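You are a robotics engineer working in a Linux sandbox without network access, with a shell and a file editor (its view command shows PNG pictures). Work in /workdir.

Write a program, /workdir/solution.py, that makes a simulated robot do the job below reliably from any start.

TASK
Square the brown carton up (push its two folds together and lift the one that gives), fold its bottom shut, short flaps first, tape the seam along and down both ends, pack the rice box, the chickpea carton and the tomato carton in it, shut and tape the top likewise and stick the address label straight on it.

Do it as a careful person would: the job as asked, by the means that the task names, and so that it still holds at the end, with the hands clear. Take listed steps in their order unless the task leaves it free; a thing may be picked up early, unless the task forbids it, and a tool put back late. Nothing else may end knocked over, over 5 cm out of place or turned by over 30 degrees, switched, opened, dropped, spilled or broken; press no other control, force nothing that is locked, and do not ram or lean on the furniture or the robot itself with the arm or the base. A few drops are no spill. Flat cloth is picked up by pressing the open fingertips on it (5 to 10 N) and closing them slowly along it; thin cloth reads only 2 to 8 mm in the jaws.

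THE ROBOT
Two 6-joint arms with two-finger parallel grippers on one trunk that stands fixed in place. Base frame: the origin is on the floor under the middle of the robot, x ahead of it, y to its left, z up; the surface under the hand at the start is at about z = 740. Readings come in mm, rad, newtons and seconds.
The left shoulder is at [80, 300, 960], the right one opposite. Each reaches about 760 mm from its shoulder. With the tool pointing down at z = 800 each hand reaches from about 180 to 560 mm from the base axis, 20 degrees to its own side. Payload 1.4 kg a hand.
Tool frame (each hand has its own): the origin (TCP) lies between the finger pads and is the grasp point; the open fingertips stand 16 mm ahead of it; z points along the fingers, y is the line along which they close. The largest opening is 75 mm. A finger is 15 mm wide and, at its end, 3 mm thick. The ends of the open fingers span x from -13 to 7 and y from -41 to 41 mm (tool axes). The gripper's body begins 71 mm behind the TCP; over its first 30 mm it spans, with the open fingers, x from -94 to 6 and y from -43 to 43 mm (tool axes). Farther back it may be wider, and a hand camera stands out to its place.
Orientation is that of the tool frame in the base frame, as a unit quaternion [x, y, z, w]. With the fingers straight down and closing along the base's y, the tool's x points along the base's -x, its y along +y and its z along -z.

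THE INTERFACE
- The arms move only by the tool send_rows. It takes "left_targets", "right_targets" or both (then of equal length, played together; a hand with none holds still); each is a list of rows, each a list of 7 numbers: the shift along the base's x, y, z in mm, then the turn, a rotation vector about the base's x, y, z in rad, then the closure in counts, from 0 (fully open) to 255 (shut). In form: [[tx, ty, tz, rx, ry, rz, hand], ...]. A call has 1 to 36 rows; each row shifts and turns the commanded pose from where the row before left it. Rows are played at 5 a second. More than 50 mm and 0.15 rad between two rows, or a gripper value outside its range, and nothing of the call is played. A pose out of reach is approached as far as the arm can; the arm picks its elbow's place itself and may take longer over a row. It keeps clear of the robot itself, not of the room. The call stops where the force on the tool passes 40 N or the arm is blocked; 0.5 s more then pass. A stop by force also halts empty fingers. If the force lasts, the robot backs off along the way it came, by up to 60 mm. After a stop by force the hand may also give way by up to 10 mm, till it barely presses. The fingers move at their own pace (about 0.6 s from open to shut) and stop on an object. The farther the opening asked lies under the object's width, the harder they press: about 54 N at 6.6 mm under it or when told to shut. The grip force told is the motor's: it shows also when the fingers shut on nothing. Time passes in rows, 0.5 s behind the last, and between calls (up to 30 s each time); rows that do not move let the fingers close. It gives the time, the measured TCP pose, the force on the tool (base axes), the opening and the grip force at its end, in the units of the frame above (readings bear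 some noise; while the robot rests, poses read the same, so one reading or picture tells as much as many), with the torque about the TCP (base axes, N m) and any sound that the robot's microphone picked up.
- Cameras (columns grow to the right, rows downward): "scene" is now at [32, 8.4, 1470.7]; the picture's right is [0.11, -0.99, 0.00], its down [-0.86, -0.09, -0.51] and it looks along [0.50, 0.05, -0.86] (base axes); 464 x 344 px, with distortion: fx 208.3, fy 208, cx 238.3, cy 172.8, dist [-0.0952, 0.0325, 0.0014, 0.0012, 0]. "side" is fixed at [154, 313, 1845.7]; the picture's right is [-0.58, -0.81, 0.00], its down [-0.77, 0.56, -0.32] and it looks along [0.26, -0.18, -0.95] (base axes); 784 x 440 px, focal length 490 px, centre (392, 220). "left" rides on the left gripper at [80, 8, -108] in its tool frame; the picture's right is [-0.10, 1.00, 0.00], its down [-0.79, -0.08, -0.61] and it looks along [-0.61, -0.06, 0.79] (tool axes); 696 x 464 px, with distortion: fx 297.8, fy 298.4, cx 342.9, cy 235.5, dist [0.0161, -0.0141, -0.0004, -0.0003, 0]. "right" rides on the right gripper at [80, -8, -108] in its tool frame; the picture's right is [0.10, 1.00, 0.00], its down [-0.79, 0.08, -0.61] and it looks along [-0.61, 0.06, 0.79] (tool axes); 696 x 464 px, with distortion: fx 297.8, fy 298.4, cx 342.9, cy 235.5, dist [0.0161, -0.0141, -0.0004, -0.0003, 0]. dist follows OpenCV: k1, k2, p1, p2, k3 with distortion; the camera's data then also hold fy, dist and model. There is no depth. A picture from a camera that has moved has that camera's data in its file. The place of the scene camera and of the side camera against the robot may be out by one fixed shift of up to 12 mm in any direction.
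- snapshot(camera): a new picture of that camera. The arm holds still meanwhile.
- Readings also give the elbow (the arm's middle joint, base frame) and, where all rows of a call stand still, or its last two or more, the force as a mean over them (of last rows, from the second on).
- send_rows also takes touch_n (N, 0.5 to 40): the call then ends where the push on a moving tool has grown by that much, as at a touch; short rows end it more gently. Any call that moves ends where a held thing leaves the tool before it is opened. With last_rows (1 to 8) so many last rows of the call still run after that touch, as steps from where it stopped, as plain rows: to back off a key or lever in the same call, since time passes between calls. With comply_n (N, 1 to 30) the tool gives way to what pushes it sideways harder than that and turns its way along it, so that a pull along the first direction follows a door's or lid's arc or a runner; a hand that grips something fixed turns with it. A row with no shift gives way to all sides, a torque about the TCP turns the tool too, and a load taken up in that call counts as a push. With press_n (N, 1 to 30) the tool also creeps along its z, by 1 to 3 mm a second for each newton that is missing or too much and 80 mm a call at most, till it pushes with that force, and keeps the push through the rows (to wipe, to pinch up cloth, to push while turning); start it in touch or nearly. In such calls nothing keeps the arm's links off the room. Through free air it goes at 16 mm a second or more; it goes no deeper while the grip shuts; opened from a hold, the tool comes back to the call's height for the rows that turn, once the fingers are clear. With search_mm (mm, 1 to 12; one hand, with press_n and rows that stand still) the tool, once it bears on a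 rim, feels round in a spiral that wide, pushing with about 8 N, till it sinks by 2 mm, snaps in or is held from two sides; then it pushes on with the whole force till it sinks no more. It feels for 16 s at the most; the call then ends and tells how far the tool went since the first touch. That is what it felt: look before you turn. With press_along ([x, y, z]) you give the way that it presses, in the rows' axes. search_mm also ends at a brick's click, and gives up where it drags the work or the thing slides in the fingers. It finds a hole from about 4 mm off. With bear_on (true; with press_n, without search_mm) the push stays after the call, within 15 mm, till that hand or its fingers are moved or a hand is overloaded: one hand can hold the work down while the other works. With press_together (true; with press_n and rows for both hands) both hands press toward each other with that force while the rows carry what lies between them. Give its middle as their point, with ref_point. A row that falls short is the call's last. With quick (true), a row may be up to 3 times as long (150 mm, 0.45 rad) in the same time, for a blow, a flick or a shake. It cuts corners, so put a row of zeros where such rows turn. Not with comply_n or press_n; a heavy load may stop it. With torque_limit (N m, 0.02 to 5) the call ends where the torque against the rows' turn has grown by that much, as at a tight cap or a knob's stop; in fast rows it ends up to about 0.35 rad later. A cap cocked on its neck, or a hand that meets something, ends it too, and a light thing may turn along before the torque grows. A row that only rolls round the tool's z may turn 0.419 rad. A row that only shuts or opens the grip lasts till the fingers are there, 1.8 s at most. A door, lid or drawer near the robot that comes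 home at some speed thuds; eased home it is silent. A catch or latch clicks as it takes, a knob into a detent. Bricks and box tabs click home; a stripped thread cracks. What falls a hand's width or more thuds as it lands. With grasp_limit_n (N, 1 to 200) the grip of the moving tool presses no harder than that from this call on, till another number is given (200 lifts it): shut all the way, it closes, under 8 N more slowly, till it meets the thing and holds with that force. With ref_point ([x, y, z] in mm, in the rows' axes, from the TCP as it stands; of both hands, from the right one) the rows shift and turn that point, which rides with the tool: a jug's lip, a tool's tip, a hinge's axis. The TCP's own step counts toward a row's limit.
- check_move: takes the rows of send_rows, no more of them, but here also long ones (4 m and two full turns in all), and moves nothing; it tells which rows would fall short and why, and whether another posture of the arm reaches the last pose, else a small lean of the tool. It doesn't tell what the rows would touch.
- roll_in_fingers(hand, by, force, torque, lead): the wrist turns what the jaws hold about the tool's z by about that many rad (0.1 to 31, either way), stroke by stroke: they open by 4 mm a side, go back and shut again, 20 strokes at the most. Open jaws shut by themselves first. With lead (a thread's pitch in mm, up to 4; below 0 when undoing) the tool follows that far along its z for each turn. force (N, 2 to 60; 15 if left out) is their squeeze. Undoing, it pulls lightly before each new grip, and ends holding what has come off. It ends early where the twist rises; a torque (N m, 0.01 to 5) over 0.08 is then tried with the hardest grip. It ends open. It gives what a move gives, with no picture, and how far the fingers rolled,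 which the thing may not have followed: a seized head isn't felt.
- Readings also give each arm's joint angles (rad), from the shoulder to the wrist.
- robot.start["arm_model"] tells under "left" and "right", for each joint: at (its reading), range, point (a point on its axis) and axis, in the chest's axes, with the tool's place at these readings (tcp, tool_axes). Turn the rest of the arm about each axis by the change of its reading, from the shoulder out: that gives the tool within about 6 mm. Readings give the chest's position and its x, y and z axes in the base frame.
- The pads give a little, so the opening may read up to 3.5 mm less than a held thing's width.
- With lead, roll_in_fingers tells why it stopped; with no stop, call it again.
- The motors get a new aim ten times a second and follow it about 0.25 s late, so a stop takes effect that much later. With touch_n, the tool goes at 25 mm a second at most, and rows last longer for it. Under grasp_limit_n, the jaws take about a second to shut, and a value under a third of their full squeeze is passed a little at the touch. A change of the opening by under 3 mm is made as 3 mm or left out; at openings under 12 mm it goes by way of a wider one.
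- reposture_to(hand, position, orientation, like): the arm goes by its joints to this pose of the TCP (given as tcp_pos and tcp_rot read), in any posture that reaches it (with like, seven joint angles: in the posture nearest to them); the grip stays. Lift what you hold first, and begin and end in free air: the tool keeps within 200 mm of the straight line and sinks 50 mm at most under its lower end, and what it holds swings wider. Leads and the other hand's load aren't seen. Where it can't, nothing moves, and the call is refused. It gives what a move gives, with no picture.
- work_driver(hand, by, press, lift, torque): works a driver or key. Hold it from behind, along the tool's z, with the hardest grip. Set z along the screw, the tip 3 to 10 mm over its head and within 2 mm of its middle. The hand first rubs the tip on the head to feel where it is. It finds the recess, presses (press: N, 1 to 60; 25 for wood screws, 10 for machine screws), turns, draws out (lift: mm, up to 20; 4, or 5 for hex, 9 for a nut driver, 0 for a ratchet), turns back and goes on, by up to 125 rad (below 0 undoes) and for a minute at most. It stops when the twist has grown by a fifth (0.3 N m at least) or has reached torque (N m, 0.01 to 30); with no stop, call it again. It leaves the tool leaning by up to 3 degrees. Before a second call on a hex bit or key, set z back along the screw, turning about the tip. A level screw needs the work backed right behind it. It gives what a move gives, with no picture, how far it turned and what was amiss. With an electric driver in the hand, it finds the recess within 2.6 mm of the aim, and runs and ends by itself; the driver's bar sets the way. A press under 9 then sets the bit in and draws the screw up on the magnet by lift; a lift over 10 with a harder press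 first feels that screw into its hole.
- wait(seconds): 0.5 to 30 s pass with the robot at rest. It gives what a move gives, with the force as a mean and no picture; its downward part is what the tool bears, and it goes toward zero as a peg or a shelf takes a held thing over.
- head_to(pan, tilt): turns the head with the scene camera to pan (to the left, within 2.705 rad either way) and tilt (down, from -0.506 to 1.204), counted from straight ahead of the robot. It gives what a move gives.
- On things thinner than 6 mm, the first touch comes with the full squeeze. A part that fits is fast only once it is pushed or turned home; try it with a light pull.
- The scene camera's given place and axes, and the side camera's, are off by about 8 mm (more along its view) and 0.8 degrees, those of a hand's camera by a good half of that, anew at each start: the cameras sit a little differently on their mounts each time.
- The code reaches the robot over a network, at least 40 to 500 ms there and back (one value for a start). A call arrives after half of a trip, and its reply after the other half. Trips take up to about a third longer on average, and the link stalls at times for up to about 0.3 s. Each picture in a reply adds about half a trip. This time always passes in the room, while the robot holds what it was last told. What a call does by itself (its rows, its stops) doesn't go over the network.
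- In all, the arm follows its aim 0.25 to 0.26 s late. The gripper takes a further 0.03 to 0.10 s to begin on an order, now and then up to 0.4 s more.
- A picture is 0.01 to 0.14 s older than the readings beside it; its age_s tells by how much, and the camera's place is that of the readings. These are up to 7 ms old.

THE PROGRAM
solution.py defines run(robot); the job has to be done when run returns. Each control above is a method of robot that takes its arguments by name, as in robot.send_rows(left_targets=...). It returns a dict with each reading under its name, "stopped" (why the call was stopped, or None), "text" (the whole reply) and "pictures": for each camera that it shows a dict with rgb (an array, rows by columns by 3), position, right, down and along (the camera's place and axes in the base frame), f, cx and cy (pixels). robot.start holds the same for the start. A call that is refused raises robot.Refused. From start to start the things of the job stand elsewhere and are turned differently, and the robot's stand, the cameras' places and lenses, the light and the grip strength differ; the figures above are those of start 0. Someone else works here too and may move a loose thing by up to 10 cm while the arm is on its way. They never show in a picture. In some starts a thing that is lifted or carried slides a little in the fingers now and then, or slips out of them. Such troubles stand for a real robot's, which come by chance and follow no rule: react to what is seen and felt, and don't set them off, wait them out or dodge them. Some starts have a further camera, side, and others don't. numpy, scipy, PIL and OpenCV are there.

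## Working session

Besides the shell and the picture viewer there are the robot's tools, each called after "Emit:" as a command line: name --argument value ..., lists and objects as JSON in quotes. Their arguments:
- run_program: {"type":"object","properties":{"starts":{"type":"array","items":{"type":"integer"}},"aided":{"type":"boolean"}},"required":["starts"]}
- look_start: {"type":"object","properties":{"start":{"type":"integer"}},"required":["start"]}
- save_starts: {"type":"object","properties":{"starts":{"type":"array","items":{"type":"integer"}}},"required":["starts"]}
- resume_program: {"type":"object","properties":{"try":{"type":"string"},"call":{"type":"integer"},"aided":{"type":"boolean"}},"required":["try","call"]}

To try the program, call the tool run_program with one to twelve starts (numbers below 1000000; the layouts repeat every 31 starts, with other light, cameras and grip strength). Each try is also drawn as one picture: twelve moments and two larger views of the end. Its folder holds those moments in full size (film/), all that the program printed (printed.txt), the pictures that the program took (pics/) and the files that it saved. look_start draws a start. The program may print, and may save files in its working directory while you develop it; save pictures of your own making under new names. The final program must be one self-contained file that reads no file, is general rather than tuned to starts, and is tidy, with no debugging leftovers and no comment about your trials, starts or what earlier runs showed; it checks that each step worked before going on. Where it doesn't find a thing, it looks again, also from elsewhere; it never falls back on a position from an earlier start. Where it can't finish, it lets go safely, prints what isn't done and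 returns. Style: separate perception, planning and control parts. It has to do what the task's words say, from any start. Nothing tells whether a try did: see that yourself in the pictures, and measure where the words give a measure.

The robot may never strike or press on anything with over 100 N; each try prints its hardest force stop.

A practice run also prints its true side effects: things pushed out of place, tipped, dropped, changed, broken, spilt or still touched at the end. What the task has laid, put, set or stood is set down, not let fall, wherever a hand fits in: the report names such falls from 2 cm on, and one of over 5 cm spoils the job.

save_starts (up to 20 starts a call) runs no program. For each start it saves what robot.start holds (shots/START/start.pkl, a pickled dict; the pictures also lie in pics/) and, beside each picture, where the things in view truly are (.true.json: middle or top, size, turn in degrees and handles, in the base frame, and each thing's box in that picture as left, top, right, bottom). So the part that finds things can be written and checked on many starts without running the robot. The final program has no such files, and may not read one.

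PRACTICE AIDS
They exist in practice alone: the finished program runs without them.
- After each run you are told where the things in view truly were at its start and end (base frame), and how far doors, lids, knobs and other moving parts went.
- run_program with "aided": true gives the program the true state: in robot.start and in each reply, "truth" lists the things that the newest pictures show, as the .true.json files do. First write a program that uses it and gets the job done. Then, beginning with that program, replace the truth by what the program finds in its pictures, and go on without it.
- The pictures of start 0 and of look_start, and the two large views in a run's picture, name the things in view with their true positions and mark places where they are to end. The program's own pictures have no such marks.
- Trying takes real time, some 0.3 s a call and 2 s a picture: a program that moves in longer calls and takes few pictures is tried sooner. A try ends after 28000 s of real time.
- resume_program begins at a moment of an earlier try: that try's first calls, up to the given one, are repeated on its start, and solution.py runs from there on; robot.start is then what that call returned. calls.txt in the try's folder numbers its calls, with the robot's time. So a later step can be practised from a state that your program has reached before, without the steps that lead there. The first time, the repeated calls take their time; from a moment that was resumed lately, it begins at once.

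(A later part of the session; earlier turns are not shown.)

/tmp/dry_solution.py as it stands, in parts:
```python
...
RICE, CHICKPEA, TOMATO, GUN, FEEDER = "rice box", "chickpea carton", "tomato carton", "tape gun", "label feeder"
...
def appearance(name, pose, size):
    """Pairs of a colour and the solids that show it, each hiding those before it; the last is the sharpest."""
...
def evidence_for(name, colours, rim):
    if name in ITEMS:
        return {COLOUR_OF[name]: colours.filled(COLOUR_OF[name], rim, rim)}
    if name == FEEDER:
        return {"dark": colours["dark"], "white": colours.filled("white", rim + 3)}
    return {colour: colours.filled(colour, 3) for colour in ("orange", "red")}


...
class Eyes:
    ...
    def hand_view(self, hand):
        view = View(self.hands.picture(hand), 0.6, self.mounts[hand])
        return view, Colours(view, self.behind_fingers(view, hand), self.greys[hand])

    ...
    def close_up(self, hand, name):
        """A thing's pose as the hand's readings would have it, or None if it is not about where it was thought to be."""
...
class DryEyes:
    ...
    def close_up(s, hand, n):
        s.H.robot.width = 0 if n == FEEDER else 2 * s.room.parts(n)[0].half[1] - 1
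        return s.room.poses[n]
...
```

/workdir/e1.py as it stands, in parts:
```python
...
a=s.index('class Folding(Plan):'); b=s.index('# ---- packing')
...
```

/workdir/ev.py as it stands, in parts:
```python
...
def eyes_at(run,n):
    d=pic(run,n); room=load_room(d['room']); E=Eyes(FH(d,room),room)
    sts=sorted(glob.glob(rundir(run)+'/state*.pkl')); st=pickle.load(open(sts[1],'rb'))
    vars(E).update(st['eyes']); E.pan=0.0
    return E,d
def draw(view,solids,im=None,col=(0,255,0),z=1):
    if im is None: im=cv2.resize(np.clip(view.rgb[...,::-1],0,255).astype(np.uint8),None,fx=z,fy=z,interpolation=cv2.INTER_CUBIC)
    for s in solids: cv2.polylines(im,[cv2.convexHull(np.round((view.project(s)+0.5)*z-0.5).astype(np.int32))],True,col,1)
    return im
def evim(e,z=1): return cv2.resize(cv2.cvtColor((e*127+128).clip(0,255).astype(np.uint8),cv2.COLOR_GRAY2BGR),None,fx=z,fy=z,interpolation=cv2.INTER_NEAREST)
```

Emit:
run_program --starts '[209,212,213,2,13,18,30,15]' --aided true

```text
start 209: the program ran to its end; ended at 43 s after 30 calls; force stops 0; side effects: kit label is still touched; picture: runs/078_start209/film.png
truly, at the start (base frame, mm): brown carton middle [438.0, 2.0, 742.0], turned -90.0 degrees; rice box middle [480.0, 380.0, 760.0], turned -14.0 degrees; brown carton inside top [394.0, 2.0, 828.0], turned -90.0 degrees; chickpea carton middle [414.0, 197.0, 761.0], turned -1.0 degrees; tomato carton middle [440.0, -492.0, 759.0], turned -17.0 degrees; address label middle [639.0, 257.0, 815.0], turned -129.0 degrees; brown carton left bottom flap middle [348.0, 37.0, 749.0], turned to 0.0 degrees (shut 90.0, open 0.0); brown carton front bottom flap middle [344.0, 2.0, 742.0], turned to 0.0 degrees (shut 90.0, open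 0.0); brown carton left wall middle [438.0, 37.0, 749.0], turned to 2.0 degrees (shut 90.0, open 0.0); brown carton right bottom flap middle [349.0, -203.0, 745.0], turned to -0.0 degrees (shut 90.0, open 0.0); brown carton back bottom flap middle [345.0, -168.0, 752.0], turned to 0.0 degrees (shut 90.0, open 0.0); brown carton right wall middle [438.0, -203.0, 745.0], turned to 2.0 degrees (shut 90.0, open 0.0); brown carton left top flap middle [528.0, 37.0, 749.0], turned to 0.0 degrees (shut 90.0, open 0.0); red tape gun middle [556.0, -351.0, 769.0], turned -4.0 degrees; brown carton back wall middle [438.0, -168.0, 752.0], turned to 178.0 degrees (shut 90.0, open 0.0); brown carton front top flap middle [532.0, 2.0, 742.0], turned to 0.0 degrees (shut 90.0, open 0.0)
truly, at the end (base frame, mm): rice box middle [480.0, 380.0, 760.0], turned -14.0 degrees; brown carton inside top [394.0, 2.0, 828.0], turned -90.0 degrees; chickpea carton middle [414.0, 197.0, 761.0], turned -1.0 degrees; tomato carton middle [440.0, -492.0, 759.0], turned -17.0 degrees; address label middle [639.0, 260.0, 887.0], turned -129.0 degrees; label feeder middle [659.0, 241.0, 777.0], turned -129.0 degrees; brown carton left top flap middle [528.0, 37.0, 749.0], turned to 0.0 degrees (shut 90.0, open 0.0); brown carton front top flap middle [532.0, 2.0, 742.0], turned to 0.0 degrees (shut 90.0, open 0.0); brown carton left wall middle [438.0, 37.0, 749.0], turned to 2.0 degrees (shut 90.0, open 0.0); brown carton left bottom flap middle [348.0, 37.0, 749.0], turned to 0.0 degrees (shut 90.0, open 0.0); leaflet middle [904.0, 9.0, 873.0], turned -101.0 degrees; brown carton front bottom flap middle [344.0, 2.0, 742.0], turned to 0.0 degrees (shut 90.0, open 0.0)
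truly, parts that move: brown carton left bottom flap turns from 90 (shut) to 0 (open) degrees: 0 at the start, 0 to 0 on the way, 0 at the end; brown carton front bottom flap turns from 90 (shut) to 0 (open) degrees: 0 at the start, 0 to 0 on the way, 0 at the end; brown carton left wall turns from 90 (shut) to 0 (open) degrees: 2 at the start, 2 to 2 on the way, 2 at the end; brown carton right bottom flap turns from 90 (shut) to 0 (open) degrees: -0 at the start, -0 to -0 on the way, -0 at the end; brown carton back bottom flap turns from 90 (shut) to 0 (open) degrees: 0 at the start, 0 to 0 on the way, 0 at the end; brown carton right wall turns from 90 (shut) to 0 (open) degrees: 2 at the start, 2 to 2 on the way, 2 at the end; brown carton left top flap turns from 90 (shut) to 0 (open) degrees: 0 at the start, 0 to 0 on the way, 0 at the end; brown carton back wall turns from 90 (shut) to 0 (open) degrees: 178 at the start, 178 to 178 on the way, 178 at the end

start 212: the program ran to its end; ended at 33 s after 30 calls; force stops 0; side effects: kit label feed is still touched; kit label is still touched; picture: runs/078_start212/film.png
truly, at the start (base frame, mm): brown carton middle [423.0, 56.0, 742.0], turned -82.0 degrees; rice box middle [349.0, 397.0, 760.0], turned 175.0 degrees; brown carton inside top [378.0, 50.0, 828.0], turned -82.0 degrees; chickpea carton middle [351.0, 290.0, 761.0], turned 156.0 degrees; tomato carton middle [335.0, -463.0, 759.0], turned -138.0 degrees; address label middle [564.0, 332.0, 815.0], turned -73.0 degrees; brown carton back bottom flap middle [353.0, -125.0, 752.0], turned to 0.0 degrees (shut 90.0, open 0.0); brown carton front bottom flap middle [330.0, 43.0, 742.0], turned to 0.0 degrees (shut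 90.0, open 0.0); brown carton left bottom flap middle [329.0, 79.0, 749.0], turned to 0.0 degrees (shut 90.0, open 0.0); brown carton back wall middle [445.0, -112.0, 752.0], turned to 178.0 degrees (shut 90.0, open 0.0); brown carton left wall middle [418.0, 91.0, 749.0], turned to 2.0 degrees (shut 90.0, open 0.0); brown carton left top flap middle [507.0, 103.0, 749.0], turned to 0.0 degrees (shut 90.0, open 0.0); label feeder middle [589.0, 339.0, 777.0], turned -73.0 degrees; brown carton back top flap middle [538.0, -100.0, 752.0], turned to 0.0 degrees (shut 90.0, open 0.0); red tape gun middle [408.0, -299.0, 769.0], turned 2.0 degrees; brown carton front top flap middle [516.0, 68.0, 742.0], turned to 0.0 degrees (shut 90.0, open 0.0)
truly, at the end (base frame, mm): rice box middle [349.0, 397.0, 760.0], turned 175.0 degrees; brown carton inside top [378.0, 50.0, 828.0], turned -82.0 degrees; chickpea carton middle [351.0, 290.0, 761.0], turned 156.0 degrees; tomato carton middle [335.0, -463.0, 759.0], turned -138.0 degrees; address label middle [538.0, 332.0, 846.0], turned -73.0 degrees; label feeder middle [544.0, 334.0, 799.0], turned -73.0 degrees; brown carton left top flap middle [507.0, 103.0, 749.0], turned to 0.0 degrees (shut 90.0, open 0.0); brown carton left wall middle [418.0, 91.0, 749.0], turned to 2.0 degrees (shut 90.0, open 0.0); brown carton front top flap middle [516.0, 68.0, 742.0], turned to 0.0 degrees (shut 90.0, open 0.0); brown carton left bottom flap middle [329.0, 79.0, 749.0], turned to 0.0 degrees (shut 90.0, open 0.0); brown carton front bottom flap middle [330.0, 43.0, 742.0], turned to 0.0 degrees (shut 90.0, open 0.0); leaflet middle [783.0, 28.0, 873.0], turned -92.0 degrees; brown carton back top flap middle [538.0, -100.0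, 752.0], turned to 0.0 degrees (shut 90.0, open 0.0)
truly, parts that move: brown carton back bottom flap turns from 90 (shut) to 0 (open) degrees: 0 at the start, 0 to 0 on the way, 0 at the end; brown carton front bottom flap turns from 90 (shut) to 0 (open) degrees: 0 at the start, 0 to 0 on the way, 0 at the end; brown carton left bottom flap turns from 90 (shut) to 0 (open) degrees: 0 at the start, 0 to 0 on the way, 0 at the end; brown carton back wall turns from 90 (shut) to 0 (open) degrees: 178 at the start, 178 to 178 on the way, 178 at the end; brown carton left wall turns from 90 (shut) to 0 (open) degrees: 2 at the start, 2 to 2 on the way, 2 at the end; brown carton left top flap turns from 90 (shut) to 0 (open) degrees: 0 at the start, 0 to 0 on the way, 0 at the end; brown carton back top flap turns from 90 (shut) to 0 (open) degrees: 0 at the start, 0 to 0 on the way, 0 at the end; brown carton front top flap turns from 90 (shut) to 0 (open) degrees: 0 at the start, 0 to 0 on the way, 0 at the end

start 213: the program ran to its end; ended at 36 s after 30 calls; force stops 0; side effects: kit label feed is still touched; kit label is still touched; picture: runs/078_start213/film.png
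truly, at the start (base frame, mm): brown carton middle [445.0, 70.0, 742.0], turned -96.0 degrees; rice box middle [494.0, 433.0, 760.0], turned -75.0 degrees; brown carton inside top [400.0, 74.0, 828.0], turned -96.0 degrees; chickpea carton middle [436.0, 277.0, 761.0], turned -101.0 degrees; tomato carton middle [357.0, -454.0, 759.0], turned -117.0 degrees; address label middle [571.0, 268.0, 815.0], turned -101.0 degrees; brown carton back bottom flap middle [335.0, -90.0, 752.0], turned to 0.0 degrees (shut 90.0, open 0.0); brown carton back wall middle [428.0, -99.0, 752.0], turned to 178.0 degrees (shut 90.0, open 0.0); brown carton front bottom flap middle [351.0, 79.0, 742.0], turned to 0.0 degrees (shut 90.0, open 0.0); brown carton left bottom flap middle [358.0, 114.0, 749.0], turned to 0.0 degrees (shut 90.0, open 0.0); brown carton left wall middle [448.0, 105.0, 749.0], turned to 2.0 degrees (shut 90.0, open 0.0); brown carton back top flap middle [521.0, -108.0, 752.0], turned to 0.0 degrees (shut 90.0, open 0.0); brown carton front top flap middle [538.0, 61.0, 742.0], turned to 0.0 degrees (shut 90.0, open 0.0); brown carton left top flap middle [537.0, 96.0, 749.0], turned to 0.0 degrees (shut 90.0, open 0.0); red tape gun middle [500.0, -306.0, 769.0], turned -1.0 degrees
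truly, at the end (base frame, mm): rice box middle [494.0, 433.0, 760.0], turned -75.0 degrees; brown carton inside top [400.0, 74.0, 828.0], turned -96.0 degrees; chickpea carton middle [436.0, 277.0, 761.0], turned -101.0 degrees; tomato carton middle [357.0, -454.0, 759.0], turned -117.0 degrees; address label middle [550.0, 274.0, 851.0], turned -99.0 degrees; label feeder middle [556.0, 273.0, 800.0], turned -99.0 degrees; brown carton left wall middle [448.0, 105.0, 749.0], turned to 2.0 degrees (shut 90.0, open 0.0); brown carton left top flap middle [537.0, 96.0, 749.0], turned to 0.0 degrees (shut 90.0, open 0.0); brown carton left bottom flap middle [358.0, 114.0, 749.0], turned to 0.0 degrees (shut 90.0, open 0.0); brown carton front top flap middle [538.0, 61.0, 742.0], turned to 0.0 degrees (shut 90.0, open 0.0); brown carton front bottom flap middle [351.0, 79.0, 742.0], turned to 0.0 degrees (shut 90.0, open 0.0); leaflet middle [838.0, 97.0, 873.0], turned -106.0 degrees; brown carton back wall middle [428.0, -99.0, 752.0], turned to 178.0 degrees (shut 90.0, open 0.0); brown carton back top flap middle [521.0, -108.0, 752.0], turned to 0.0 degrees (shut 90.0, open 0.0); brown carton back bottom flap middle [335.0, -90.0, 752.0], turned to 0.0 degrees (shut 90.0, open 0.0)
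truly, parts that move: brown carton back bottom flap turns from 90 (shut) to 0 (open) degrees: 0 at the start, 0 to 0 on the way, 0 at the end; brown carton back wall turns from 90 (shut) to 0 (open) degrees: 178 at the start, 178 to 178 on the way, 178 at the end; brown carton front bottom flap turns from 90 (shut) to 0 (open) degrees: 0 at the start, 0 to 0 on the way, 0 at the end; brown carton left bottom flap turns from 90 (shut) to 0 (open) degrees: 0 at the start, 0 to 0 on the way, 0 at the end; brown carton left wall turns from 90 (shut) to 0 (open) degrees: 2 at the start, 2 to 2 on the way, 2 at the end; brown carton back top flap turns from 90 (shut) to 0 (open) degrees: 0 at the start, 0 to 0 on the way, 0 at the end; brown carton front top flap turns from 90 (shut) to 0 (open) degrees: 0 at the start, 0 to 0 on the way, 0 at the end; brown carton left top flap turns from 90 (shut) to 0 (open) degrees: 0 at the start, 0 to 0 on the way, 0 at the end

start 2: the program ran to its end; ended at 45 s after 30 calls; force stops 0; side effects: kit label is still touched; picture: runs/078_start2/film.png
truly, at the start (base frame, mm): brown carton middle [475.0, 154.0, 742.0], turned -92.0 degrees; rice box middle [379.0, 538.0, 760.0], turned -77.0 degrees; brown carton inside top [431.0, 155.0, 828.0], turned -92.0 degrees; chickpea carton middle [364.0, 338.0, 761.0], turned -162.0 degrees; tomato carton middle [433.0, -401.0, 759.0], turned -43.0 degrees; address label middle [528.0, 469.0, 815.0], turned -87.0 degrees; brown carton back bottom flap middle [374.0, -12.0, 752.0], turned to 0.0 degrees (shut 90.0, open 0.0); brown carton front bottom flap middle [381.0, 158.0, 742.0], turned to 0.0 degrees (shut 90.0, open 0.0); brown carton back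 wall middle [468.0, -16.0, 752.0], turned to 178.0 degrees (shut 90.0, open 0.0); brown carton left bottom flap middle [387.0, 192.0, 749.0], turned to 0.0 degrees (shut 90.0, open 0.0); brown carton left wall middle [477.0, 189.0, 749.0], turned to 2.0 degrees (shut 90.0, open 0.0); label feeder middle [554.0, 471.0, 777.0], turned -87.0 degrees; brown carton back top flap middle [562.0, -20.0, 752.0], turned to 0.0 degrees (shut 90.0, open 0.0); red tape gun middle [466.0, -206.0, 769.0], turned 2.0 degrees; brown carton left top flap middle [567.0, 185.0, 749.0], turned to 0.0 degrees (shut 90.0, open 0.0); brown carton front top flap middle [569.0, 150.0, 742.0], turned to 0.0 degrees (shut 90.0, open 0.0)
truly, at the end (base frame, mm): rice box middle [379.0, 538.0, 760.0], turned -77.0 degrees; brown carton inside top [431.0, 155.0, 828.0], turned -92.0 degrees; chickpea carton middle [364.0, 338.0, 761.0], turned -162.0 degrees; tomato carton middle [433.0, -401.0, 759.0], turned -43.0 degrees; address label middle [521.0, 470.0, 886.0], turned -86.0 degrees; label feeder middle [554.0, 471.0, 777.0], turned -87.0 degrees; brown carton left wall middle [477.0, 189.0, 749.0], turned to 2.0 degrees (shut 90.0, open 0.0); brown carton left bottom flap middle [387.0, 192.0, 749.0], turned to 0.0 degrees (shut 90.0, open 0.0); brown carton left top flap middle [567.0, 185.0, 749.0], turned to 0.0 degrees (shut 90.0, open 0.0); brown carton front bottom flap middle [381.0, 158.0, 742.0], turned to 0.0 degrees (shut 90.0, open 0.0); brown carton front top flap middle [569.0, 150.0, 742.0], turned to 0.0 degrees (shut 90.0, open 0.0)
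truly, parts that move: brown carton back bottom flap turns from 90 (shut) to 0 (open) degrees: 0 at the start, 0 to 0 on the way, 0 at the end; brown carton front bottom flap turns from 90 (shut) to 0 (open) degrees: 0 at the start, 0 to 0 on the way, 0 at the end; brown carton back wall turns from 90 (shut) to 0 (open) degrees: 178 at the start, 178 to 178 on the way, 178 at the end; brown carton left bottom flap turns from 90 (shut) to 0 (open) degrees: 0 at the start, 0 to 0 on the way, 0 at the end; brown carton left wall turns from 90 (shut) to 0 (open) degrees: 2 at the start, 2 to 2 on the way, 2 at the end; brown carton back top flap turns from 90 (shut) to 0 (open) degrees: 0 at the start, 0 to 0 on the way, 0 at the end; brown carton left top flap turns from 90 (shut) to 0 (open) degrees: 0 at the start, 0 to 0 on the way, 0 at the end; brown carton front top flap turns from 90 (shut) to 0 (open) degrees: 0 at the start, 0 to 0 on the way, 0 at the end

start 13: the program ran to its end; ended at 36 s after 30 calls; force stops 0; side effects: kit label is still touched; picture: runs/078_start13/film.png
truly, at the start (base frame, mm): brown carton middle [517.0, 27.0, 742.0], turned -90.0 degrees; rice box middle [477.0, 326.0, 760.0], turned -51.0 degrees; brown carton inside top [472.0, 27.0, 828.0], turned -90.0 degrees; chickpea carton middle [527.0, 207.0, 761.0], turned 175.0 degrees; tomato carton middle [520.0, -559.0, 759.0], turned 117.0 degrees; address label middle [734.0, 218.0, 815.0], turned -55.0 degrees; brown carton back bottom flap middle [422.0, -143.0, 752.0], turned to 0.0 degrees (shut 90.0, open 0.0); brown carton back wall middle [516.0, -143.0, 752.0], turned to 178.0 degrees (shut 90.0, open 0.0); brown carton front bottom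 flap middle [423.0, 27.0, 742.0], turned to 0.0 degrees (shut 90.0, open 0.0); brown carton left bottom flap middle [427.0, 62.0, 749.0], turned to 0.0 degrees (shut 90.0, open 0.0); brown carton left wall middle [517.0, 62.0, 749.0], turned to 2.0 degrees (shut 90.0, open 0.0); brown carton back top flap middle [610.0, -144.0, 752.0], turned to 0.0 degrees (shut 90.0, open 0.0); brown carton front top flap middle [611.0, 26.0, 742.0], turned to 0.0 degrees (shut 90.0, open 0.0); red tape gun middle [584.0, -359.0, 769.0], turned -11.0 degrees; brown carton left top flap middle [607.0, 61.0, 749.0], turned to 0.0 degrees (shut 90.0, open 0.0)
truly, at the end (base frame, mm): rice box middle [477.0, 326.0, 760.0], turned -51.0 degrees; brown carton inside top [472.0, 27.0, 828.0], turned -90.0 degrees; chickpea carton middle [527.0, 207.0, 761.0], turned 175.0 degrees; tomato carton middle [520.0, -559.0, 759.0], turned 117.0 degrees; address label middle [731.0, 215.0, 884.0], turned -55.0 degrees; label feeder middle [756.0, 233.0, 777.0], turned -55.0 degrees; brown carton left top flap middle [607.0, 61.0, 749.0], turned to 0.0 degrees (shut 90.0, open 0.0); brown carton front top flap middle [611.0, 26.0, 742.0], turned to 0.0 degrees (shut 90.0, open 0.0); brown carton left wall middle [517.0, 62.0, 749.0], turned to 2.0 degrees (shut 90.0, open 0.0); brown carton left bottom flap middle [427.0, 62.0, 749.0], turned to 0.0 degrees (shut 90.0, open 0.0); brown carton front bottom flap middle [423.0, 27.0, 742.0], turned to 0.0 degrees (shut 90.0, open 0.0); brown carton back top flap middle [610.0, -144.0, 752.0], turned to 0.0 degrees (shut 90.0, open 0.0); leaflet middle [955.0, -86.0, 873.0], turned -94.0 degrees; brown carton back wall middle [516.0, -143.0,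 752.0], turned to 178.0 degrees (shut 90.0, open 0.0)
truly, parts that move: brown carton back bottom flap turns from 90 (shut) to 0 (open) degrees: 0 at the start, 0 to 0 on the way, 0 at the end; brown carton back wall turns from 90 (shut) to 0 (open) degrees: 178 at the start, 178 to 178 on the way, 178 at the end; brown carton front bottom flap turns from 90 (shut) to 0 (open) degrees: 0 at the start, 0 to 0 on the way, 0 at the end; brown carton left bottom flap turns from 90 (shut) to 0 (open) degrees: 0 at the start, 0 to 0 on the way, 0 at the end; brown carton left wall turns from 90 (shut) to 0 (open) degrees: 2 at the start, 2 to 2 on the way, 2 at the end; brown carton back top flap turns from 90 (shut) to 0 (open) degrees: 0 at the start, 0 to 0 on the way, 0 at the end; brown carton front top flap turns from 90 (shut) to 0 (open) degrees: 0 at the start, 0 to 0 on the way, 0 at the end; brown carton left top flap turns from 90 (shut) to 0 (open) degrees: 0 at the start, 0 to 0 on the way, 0 at the end

start 18: the program ran to its end; ended at 33 s after 30 calls; force stops 0; side effects: kit label is still touched; picture: runs/078_start18/film.png
truly, at the start (base frame, mm): brown carton middle [407.0, -79.0, 742.0], turned -65.0 degrees; rice box middle [382.0, 315.0, 760.0], turned 99.0 degrees; brown carton inside top [366.0, -98.0, 828.0], turned -65.0 degrees; chickpea carton middle [462.0, 138.0, 761.0], turned 8.0 degrees; tomato carton middle [414.0, -560.0, 759.0], turned 146.0 degrees; address label middle [504.0, 272.0, 815.0], turned -89.0 degrees; brown carton front bottom flap middle [322.0, -119.0, 742.0], turned to 0.0 degrees (shut 90.0, open 0.0); brown carton left bottom flap middle [310.0, -85.0, 749.0], turned to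 0.0 degrees (shut 90.0, open 0.0); brown carton back bottom flap middle [394.0, -272.0, 752.0], turned to 0.0 degrees (shut 90.0, open 0.0); brown carton left wall middle [392.0, -47.0, 749.0], turned to 2.0 degrees (shut 90.0, open 0.0); brown carton back wall middle [479.0, -232.0, 752.0], turned to 178.0 degrees (shut 90.0, open 0.0); brown carton left top flap middle [473.0, -9.0, 749.0], turned to 0.0 degrees (shut 90.0, open 0.0); brown carton front top flap middle [492.0, -39.0, 742.0], turned to 0.0 degrees (shut 90.0, open 0.0); label feeder middle [530.0, 273.0, 777.0], turned -89.0 degrees; brown carton back top flap middle [564.0, -192.0, 752.0], turned to 0.0 degrees (shut 90.0, open 0.0); red tape gun middle [503.0, -429.0, 769.0], turned 1.0 degrees
truly, at the end (base frame, mm): rice box middle [382.0, 315.0, 760.0], turned 99.0 degrees; brown carton inside top [366.0, -98.0, 828.0], turned -65.0 degrees; chickpea carton middle [462.0, 138.0, 761.0], turned 8.0 degrees; tomato carton middle [414.0, -560.0, 759.0], turned 146.0 degrees; address label middle [488.0, 272.0, 869.0], turned -89.0 degrees; label feeder middle [530.0, 273.0, 777.0], turned -89.0 degrees; brown carton left top flap middle [473.0, -9.0, 749.0], turned to 0.0 degrees (shut 90.0, open 0.0); brown carton front top flap middle [492.0, -39.0, 742.0], turned to 0.0 degrees (shut 90.0, open 0.0); brown carton left wall middle [392.0, -47.0, 749.0], turned to 2.0 degrees (shut 90.0, open 0.0); brown carton left bottom flap middle [310.0, -85.0, 749.0], turned to 0.0 degrees (shut 90.0, open 0.0); brown carton front bottom flap middle [322.0, -119.0, 742.0], turned to 0.0 degrees (shut 90.0, open 0.0)
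truly, parts that move: brown carton front bottom flap turns from 90 (shut) to 0 (open) degrees: 0 at the start, 0 to 0 on the way, 0 at the end; brown carton left bottom flap turns from 90 (shut) to 0 (open) degrees: 0 at the start, 0 to 0 on the way, 0 at the end; brown carton back bottom flap turns from 90 (shut) to 0 (open) degrees: 0 at the start, 0 to 0 on the way, 0 at the end; brown carton left wall turns from 90 (shut) to 0 (open) degrees: 2 at the start, 2 to 2 on the way, 2 at the end; brown carton back wall turns from 90 (shut) to 0 (open) degrees: 178 at the start, 178 to 178 on the way, 178 at the end; brown carton left top flap turns from 90 (shut) to 0 (open) degrees: 0 at the start, 0 to 0 on the way, 0 at the end; brown carton front top flap turns from 90 (shut) to 0 (open) degrees: 0 at the start, 0 to 0 on the way, 0 at the end; brown carton back top flap turns from 90 (shut) to 0 (open) degrees: 0 at the start, 0 to 0 on the way, 0 at the end

start 30: the program ran to its end; ended at 38 s after 30 calls; force stops 0; side effects: kit label is still touched; picture: runs/078_start30/film.png
truly, at the start (base frame, mm): brown carton middle [406.0, -41.0, 742.0], turned -91.0 degrees; rice box middle [463.0, 277.0, 760.0], turned -21.0 degrees; brown carton inside top [362.0, -40.0, 828.0], turned -91.0 degrees; chickpea carton middle [488.0, 154.0, 761.0], turned 158.0 degrees; tomato carton middle [375.0, -556.0, 759.0], turned -50.0 degrees; address label middle [629.0, 171.0, 815.0], turned -93.0 degrees; brown carton back bottom flap middle [308.0, -208.0, 752.0], turned to 0.0 degrees (shut 90.0, open 0.0); brown carton back wall middle [402.0, -211.0, 752.0], turned to 178.0 degrees (shut 90.0, open 0.0); brown carton back top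 flap middle [496.0, -213.0, 752.0], turned to 0.0 degrees (shut 90.0, open 0.0); brown carton front bottom flap middle [312.0, -39.0, 742.0], turned to 0.0 degrees (shut 90.0, open 0.0); brown carton left bottom flap middle [317.0, -4.0, 749.0], turned to 0.0 degrees (shut 90.0, open 0.0); brown carton left wall middle [407.0, -6.0, 749.0], turned to 2.0 degrees (shut 90.0, open 0.0); brown carton front top flap middle [500.0, -43.0, 742.0], turned to 0.0 degrees (shut 90.0, open 0.0); brown carton left top flap middle [497.0, -8.0, 749.0], turned to 0.0 degrees (shut 90.0, open 0.0); red tape gun middle [481.0, -393.0, 769.0], turned -11.0 degrees
truly, at the end (base frame, mm): rice box middle [463.0, 277.0, 760.0], turned -21.0 degrees; brown carton inside top [362.0, -40.0, 828.0], turned -91.0 degrees; chickpea carton middle [488.0, 154.0, 761.0], turned 158.0 degrees; tomato carton middle [375.0, -556.0, 759.0], turned -50.0 degrees; address label middle [624.0, 172.0, 886.0], turned -93.0 degrees; label feeder middle [652.0, 170.0, 777.0], turned -93.0 degrees; brown carton left top flap middle [497.0, -8.0, 749.0], turned to 0.0 degrees (shut 90.0, open 0.0); brown carton front top flap middle [500.0, -43.0, 742.0], turned to 0.0 degrees (shut 90.0, open 0.0); brown carton left wall middle [407.0, -6.0, 749.0], turned to 2.0 degrees (shut 90.0, open 0.0); brown carton left bottom flap middle [317.0, -4.0, 749.0], turned to 0.0 degrees (shut 90.0, open 0.0); brown carton front bottom flap middle [312.0, -39.0, 742.0], turned to 0.0 degrees (shut 90.0, open 0.0); leaflet middle [836.0, -140.0, 873.0], turned -75.0 degrees; brown carton back top flap middle [496.0, -213.0, 752.0], turned to 0.0 degrees (shut 90.0, open 0.0)
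truly, parts that move: brown carton back bottom flap turns from 90 (shut) to 0 (open) degrees: 0 at the start, 0 to 0 on the way, 0 at the end; brown carton back wall turns from 90 (shut) to 0 (open) degrees: 178 at the start, 178 to 178 on the way, 178 at the end; brown carton back top flap turns from 90 (shut) to 0 (open) degrees: 0 at the start, 0 to 0 on the way, 0 at the end; brown carton front bottom flap turns from 90 (shut) to 0 (open) degrees: 0 at the start, 0 to 0 on the way, 0 at the end; brown carton left bottom flap turns from 90 (shut) to 0 (open) degrees: 0 at the start, 0 to 0 on the way, 0 at the end; brown carton left wall turns from 90 (shut) to 0 (open) degrees: 2 at the start, 2 to 2 on the way, 2 at the end; brown carton front top flap turns from 90 (shut) to 0 (open) degrees: 0 at the start, 0 to 0 on the way, 0 at the end; brown carton left top flap turns from 90 (shut) to 0 (open) degrees: 0 at the start, 0 to 0 on the way, 0 at the end

start 15: the program ran to its end; ended at 45 s after 30 calls; force stops 0; side effects: kit label is still touched; picture: runs/078_start15/film.png
truly, at the start (base frame, mm): brown carton middle [518.0, 178.0, 742.0], turned -82.0 degrees; rice box middle [374.0, 452.0, 760.0], turned -170.0 degrees; brown carton inside top [474.0, 171.0, 828.0], turned -82.0 degrees; chickpea carton middle [414.0, 358.0, 761.0], turned -6.0 degrees; tomato carton middle [511.0, -324.0, 759.0], turned -173.0 degrees; address label middle [584.0, 454.0, 815.0], turned -101.0 degrees; brown carton left bottom flap middle [424.0, 199.0, 749.0], turned to 0.0 degrees (shut 90.0, open 0.0); brown carton back bottom flap middle [450.0, -4.0, 752.0], turned to 0.0 degrees (shut 90.0, open 0.0); brown carton front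 bottom flap middle [425.0, 164.0, 742.0], turned to 0.0 degrees (shut 90.0, open 0.0); brown carton right bottom flap middle [459.0, -38.0, 745.0], turned to -0.0 degrees (shut 90.0, open 0.0); brown carton left wall middle [513.0, 213.0, 749.0], turned to 2.0 degrees (shut 90.0, open 0.0); brown carton back wall middle [543.0, 10.0, 752.0], turned to 178.0 degrees (shut 90.0, open 0.0); brown carton left top flap middle [602.0, 226.0, 749.0], turned to 0.0 degrees (shut 90.0, open 0.0); brown carton front top flap middle [611.0, 192.0, 742.0], turned to 0.0 degrees (shut 90.0, open 0.0); label feeder middle [610.0, 450.0, 777.0], turned -101.0 degrees; red tape gun middle [522.0, -190.0, 769.0], turned 8.0 degrees
truly, at the end (base frame, mm): rice box middle [374.0, 452.0, 760.0], turned -170.0 degrees; brown carton inside top [474.0, 171.0, 828.0], turned -82.0 degrees; chickpea carton middle [414.0, 358.0, 761.0], turned -6.0 degrees; tomato carton middle [511.0, -324.0, 759.0], turned -173.0 degrees; address label middle [580.0, 455.0, 891.0], turned -101.0 degrees; label feeder middle [610.0, 450.0, 777.0], turned -101.0 degrees; brown carton left top flap middle [602.0, 226.0, 749.0], turned to 0.0 degrees (shut 90.0, open 0.0); brown carton left wall middle [513.0, 213.0, 749.0], turned to 2.0 degrees (shut 90.0, open 0.0); brown carton front top flap middle [611.0, 192.0, 742.0], turned to 0.0 degrees (shut 90.0, open 0.0); brown carton left bottom flap middle [424.0, 199.0, 749.0], turned to 0.0 degrees (shut 90.0, open 0.0); brown carton front bottom flap middle [425.0, 164.0, 742.0], turned to 0.0 degrees (shut 90.0, open 0.0); leaflet middle [801.0, 103.0, 873.0], turned -89.0 degrees
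truly, parts that move: brown carton left bottom flap turns from 90 (shut) to 0 (open) degrees: 0 at the start, 0 to 0 on the way, 0 at the end; brown carton back bottom flap turns from 90 (shut) to 0 (open) degrees: 0 at the start, 0 to 0 on the way, 0 at the end; brown carton front bottom flap turns from 90 (shut) to 0 (open) degrees: 0 at the start, 0 to 0 on the way, 0 at the end; brown carton right bottom flap turns from 90 (shut) to 0 (open) degrees: -0 at the start, -0 to -0 on the way, -0 at the end; brown carton left wall turns from 90 (shut) to 0 (open) degrees: 2 at the start, 2 to 2 on the way, 2 at the end; brown carton back wall turns from 90 (shut) to 0 (open) degrees: 178 at the start, 178 to 178 on the way, 178 at the end; brown carton left top flap turns from 90 (shut) to 0 (open) degrees: 0 at the start, 0 to 0 on the way, 0 at the end; brown carton front top flap turns from 90 (shut) to 0 (open) degrees: 0 at the start, 0 to 0 on the way, 0 at the end
```

```bash
cd /workdir && for d in runs/078*; do echo $d; grep -E "saw labe|TOUCH|^1?0.[0-9]+ [0-9]" $d/log.txt | cut -c1-130; grep -E "^ ?(2[24]|2[68]) t" $d/log.txt | cut -c1-120; done
```

```text
runs/078_start13
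   saw labe [734 216 -55] [0.72] ERR [ 0.1 -2.1 -0. ] 0
0.2621736350779126 10 -1
   saw labe [734 217 -54] [0.88, 0.95] ERR [-0.4 -1.2  4.5] 0
   saw labe [733 217 -55] [0.84, 0.94] ERR [-1.5 -1.4  4.3] 0
   saw labe [733 218 -55] [0.89, 0.91] ERR [-1.1 -0.4  3.9] 0
   saw labe [733 216 -58] [0.9, 0.85] ERR [-0.5 -2.4  3.8] -2
 20 t 27.9 | l [702 197 821] e[0. 0. 0.] r[0 0 0] F[1 -2 0] o36.1 TOUCH2l
   TOUCH [713.3 203.2 800.5] [ -0.3 -23.4 -18.8] [ -1.7 -24.3 -14.5]
 22 t 29.3 | l [693 190 821] e[-0.1 -0.6 -2.3] r[0 0 0] F[1 0 0] o36.1 
 24 t 31.8 | l [693 190 821] e[-0.2 -0.6 -0.3] r[-1 0 0] F[0 0 -1] o3.5 
 26 t 33.6 | l [693 190 846] e[0.3 -1.3 0.3] r[-1 0 0] F[1 -1 -2] o0.2 
 28 t 35.6 | l [693 190 911] e[-0.2 -0.5 -1.7] r[0 0 0] F[0 0 0] o0.2 
runs/078_start15
   saw labe [ 585  451 -101] [0.72] ERR [ 0.6 -3.   0. ] 0
0.9666666666666667 10 -1
   saw labe [ 581  449 -103] [0.78, 0.83] ERR [-3.2 -5.3 -2.9] -1
   saw labe [ 579  449 -103] [0.75, 0.71] ERR [-4.9 -5.1 -2.9] -1
   saw labe [ 569  440 -110] [0.66, 0.75] ERR [-15.2 -13.7   5.1] -9
   saw labe [ 574  448 -104] [0.45, 0.89] ERR [-10.4  -6.4  -3.5] -2
 20 t 33.8 | l [549 457 815] e[0. 0. 0.] r[0 0 0] F[0 0 -1] o35.9 TOUCH2l
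   TOUCH [560.7 452.7 794.6] [  0.3 -18.8 -17.5] [  2.9 -23.7 -20.4]
 22 t 35.8 | l [537 459 815] e[0.8 -0.2 -1.7] r[0 0 1] F[0 0 -1] o35.9 
 24 t 38.9 | l [537 459 815] e[0.7 -0.1 -0.6] r[0 0 0] F[1 0 0] o0.4 
 26 t 41.3 | l [537 459 840] e[0.9 -0.6 -1.3] r[1 0 0] F[1 1 -2] o0.4 
 28 t 43.9 | l [537 459 905] e[0.7 -0.4 -0.9] r[1 0 1] F[1 0 0] o0.4 
runs/078_start18
   saw labe [505 271 -90] [0.8] ERR [ 0.9 -1.1  0. ] 0
0.8666666666666667 40 -1
   saw labe [506 272 -89] [0.74, 0.91] ERR [2.  0.1 9.3] 0
   saw labe [505 270 -89] [0.75, 0.91] ERR [ 1.2 -1.7  8.8] 0
   saw labe [504 271 -90] [0.75, 0.9] ERR [ 0.4 -0.8  7.8] 0
   saw labe [504 271 -89] [0.74, 0.81] ERR [-0.4 -1.3  7.6] 0
 20 t 24.7 | l [458 270 831] e[0. 0. 0.] r[0 0 0] F[1 0 -1] o35.9 TOUCH2l
   TOUCH [458.2 268.6 806.6] [  1.1 -47.1 -17.2] [  2.1 -46.7  -8.4]
 22 t 26.2 | l [446 270 831] e[0.7 0.7 0.7] r[0 0 0] F[0 0 -1] o35.9 
 24 t 28.8 | l [446 270 831] e[9.2 -1.3 14.8] r[0 -4 0] F[-8 2 10] o0.3 
 26 t 30.7 | l [446 270 856] e[1.9 0.2 2.5] r[0 0 0] F[-1 -1 -1] o0.3 
 28 t 32.9 | l [446 270 921] e[-0.3 -0.6 1.3] r[0 0 0] F[-1 0 -2] o0.3 
runs/078_start2
   saw labe [531 470 -87] [0.72] ERR [3.3 1.5 0. ] 0
0.9333333333333333 20 -1
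   saw labe [522 474 -89] [0.7, 0.86] ERR [-6.2  5.2 18.9] -1
   saw labe [521 472 -89] [0.76, 0.88] ERR [-7.4  3.1 17.7] -1
   saw labe [518 471 -89] [0.82, 0.91] ERR [-10.3   1.8  17.6] -1
   saw labe [516 469 -89] [0.85, 0.86] ERR [-11.9  -0.1  17.5] -1
 20 t 33.3 | l [486 472 836] e[0. 0. 0.] r[0 0 0] F[0 0 -2] o36.1 TOUCH2l
   TOUCH [494.2 471.2 813. ] [  0.3 -26.4 -19.7] [ -2.5 -37.   -2. ]
 22 t 35.3 | l [474 472 836] e[0.3 0.1 1. ] r[0 0 0] F[1 1 1] o36.1 
 24 t 38.4 | l [474 472 836] e[0.3 -0.2 3.9] r[1 -1 0] F[0 -1 0] o0.3 
 26 t 40.7 | l [474 472 860] e[0.7 0.2 0.8] r[1 0 0] F[1 0 0] o0.3 
 28 t 43.2 | l [474 472 926] e[0.4 -0.9 1. ] r[1 0 0] F[0 0 -2] o0.3 
runs/078_start209
   saw labe [ 637  258 -129] [0.74] ERR [-2.2  1.5  0. ] 0
0.9666666666666667 10 -1
   saw labe [ 636  256 -130] [0.76, 0.58] ERR [-2.7 -0.9 -5.8] 0
   saw labe [ 635  257 -130] [0.74, 0.69] ERR [-3.9 -0.  -6.1] 0
   saw labe [ 630  257 -126] [0.76, 0.57] ERR [-8.8  0.1 -4.2] 3
   saw labe [ 626  258 -124] [0.54, 0.5] ERR [-13.4   1.   -3.3] 4
 20 t 29.7 | l [610 274 810] e[0. 0. 0.] r[0 0 0] F[0 0 0] o36.0 TOUCH2l
   TOUCH [619.4 265.5 789.6] [  3.5 -17.5 -19.3] [  5.4 -18.  -25.4]
 22 t 31.4 | l [601 282 810] e[1.5 1.9 -3.2] r[0 0 1] F[0 1 -2] o36.0 
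 24 t 38.1 | l [601 282 810] e[1.8 1.6 2. ] r[0 0 0] F[1 0 1] o0.5 
 26 t 40.2 | l [601 282 835] e[3.6 1.5 -0.6] r[0 0 1] F[3 0 -2] o0.5 
 28 t 42.6 | l [601 282 900] e[4.8 2.2 0.1] r[0 0 1] F[1 1 0] o0.5 
runs/078_start212
   saw labe [561 330 -72] [0.72] ERR [-3.1 -2.2  0. ] 0
0.9 30 -1
   saw labe [557 329 -75] [0.59, 0.97] ERR [ -6.8  -2.7 -14.2] -2
   saw labe [559 328 -75] [0.52, 0.94] ERR [ -4.9  -3.6 -15.7] -1
   saw labe [560 327 -75] [0.46, 0.93] ERR [ -3.8  -5.5 -16.2] -2
   saw labe [561 324 -75] [0.38, 0.93] ERR [ -2.9  -8.1 -16.1] -1
 20 t 24.7 | l [539 323 804] e[0. 0. 0.] r[0 0 0] F[0 0 0] o36.1 TOUCH2l
   TOUCH [543.4 323.6 780. ] [  0.5 -16.4 -19.4] [  0.6 -18.5 -35. ]
 22 t 26.1 | l [527 320 804] e[-0.1 0.8 0.8] r[0 0 0] F[1 0 -1] o36.1 
 24 t 28.6 | l [527 320 804] e[0.4 1.9 2.5] r[1 0 -1] F[0 0 1] o7.2 
 26 t 30.4 | l [527 320 829] e[-12.2  1.9 -18. ] r[1 5 -1] F[8 0 -9] o7.6 
 28 t 32.3 | l [527 320 894] e[-25.3  1.2 -37.3] r[1 9 0] F[5  1 -15] o4.2 
runs/078_start213
   saw labe [ 574  264 -103] [0.65] ERR [ 3.4 -4.3  0. ] -1
0.9333333333333333 20 -1
   saw labe [ 591  272 -101] [0.7, 0.51] ERR [20.4  3.9  0.6] 0
   saw labe [ 573  266 -102] [0.75, 0.51] ERR [ 2.4 -1.7 16.2] -1
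   saw labe [ 565  265 -102] [0.81, 0.68] ERR [-6.4 -2.8 20.1] -1
   saw labe [ 556  264 -101] [0.85, 0.55] ERR [-15.2  -3.7  21. ] 0
 20 t 26.3 | l [530 277 833] e[0. 0. 0.] r[0 0 0] F[1 0 -1] o36.0 TOUCH2l
   TOUCH [538.5 274.1 810.5] [ -0.3 -35.8 -20.7] [ -2.4 -37.3  -4.5]
 22 t 27.9 | l [519 280 833] e[1. 0.3 0.6] r[0 0 0] F[1 0 0] o36.0 
 24 t 30.6 | l [519 280 833] e[0.6 0.7 1.8] r[2 -1 0] F[-1 0 0] o6.0 
 26 t 32.6 | l [519 280 858] e[-5.4  2. -17.2] r[3 3 0] F[8 -2 -11] o6.4 
 28 t 34.9 | l [519 280 923] e[-15.  5.4 -39. ] r[3 8 1] F[6 -2 -18] o3.2 
runs/078_start30
   saw labe [634 171 -94] [0.74] ERR [5.4 0.4 0. ] 0
0.9333333333333333 20 -1
   saw labe [626 172 -94] [0.8, 0.83] ERR [-2.5  0.6 -0.1] 0
   saw labe [627 171 -94] [0.82, 0.86] ERR [-2.4 -0.  -0.6] 0
   saw labe [624 170 -94] [0.79, 0.8] ERR [-5.2 -0.8 -0.2] 0
   saw labe [623 167 -94] [0.73, 0.87] ERR [-5.9 -3.8 -0.5] -1
 20 t 28.4 | l [596 172 816] e[0. 0. 0.] r[0 0 0] F[0 0 0] o36.0 TOUCH2l
   TOUCH [604.3 170.4 793.8] [  2.  -22.3 -20.5] [  2.9 -30.  -21.2]
 22 t 30.1 | l [584 173 816] e[0.3 0.9 1.4] r[0 0 0] F[1 0 0] o36.0 
 24 t 32.9 | l [584 173 816] e[-0.1 0.8 1.2] r[0 0 0] F[-2 0 1] o5.1 
 26 t 35.3 | l [584 173 841] e[1.4 0.7 2. ] r[0 0 0] F[0 1 -1] o0.3 
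 28 t 37.4 | l [584 173 906] e[2.2 2.7 2.5] r[0 -1 0] F[-2 0 -1] o0.3 
```

```bash
cd /workdir && cat > /tmp/a2.py <<'E'
exec(open('/workdir/ev.py').read())
ims=[]
for r in ('213','209','15','212'):
    run='078_start'+r+'/' if False else '078_start'+r
    import os
    rundir=lambda run:'/workdir/runs/'+run
    E,d=eyes_at(run,11); view,col=E.hand_view('left')
    seen=E.close_up('left',FEEDER)
    ev=evidence_for(FEEDER,col,10)
    im=draw(view,[s for _,ss in appearance(FEEDER,seen,None) for s in ss][1:])
    ims.append(np.hstack([im,evim(ev['white']),evim(ev['dark'])]))
cv2.imwrite('/workdir/v/a.png',np.vstack(ims))
E
ls runs/078_start213 runs/078_start213/pics | head -30 | tr '\n' ' '; python3 /tmp/a2.py
```

```text
runs/078_start213: calls.txt film film.png log.txt p001_left.jpg p001_left.pkl p002_right.jpg p002_right.pkl p006_scene.jpg p006_scene.pkl p009_left.jpg p009_left.pkl p011_left.jpg p011_left.pkl p013_left.jpg p013_left.pkl p015_left.jpg p015_left.pkl p017_left.jpg p017_left.pkl p019_left.jpg p019_left.pkl p021_left.jpg p021_left.pkl p023_left.jpg p023_left.pkl p025_left.jpg p025_left.pkl p027_left.jpg 
```

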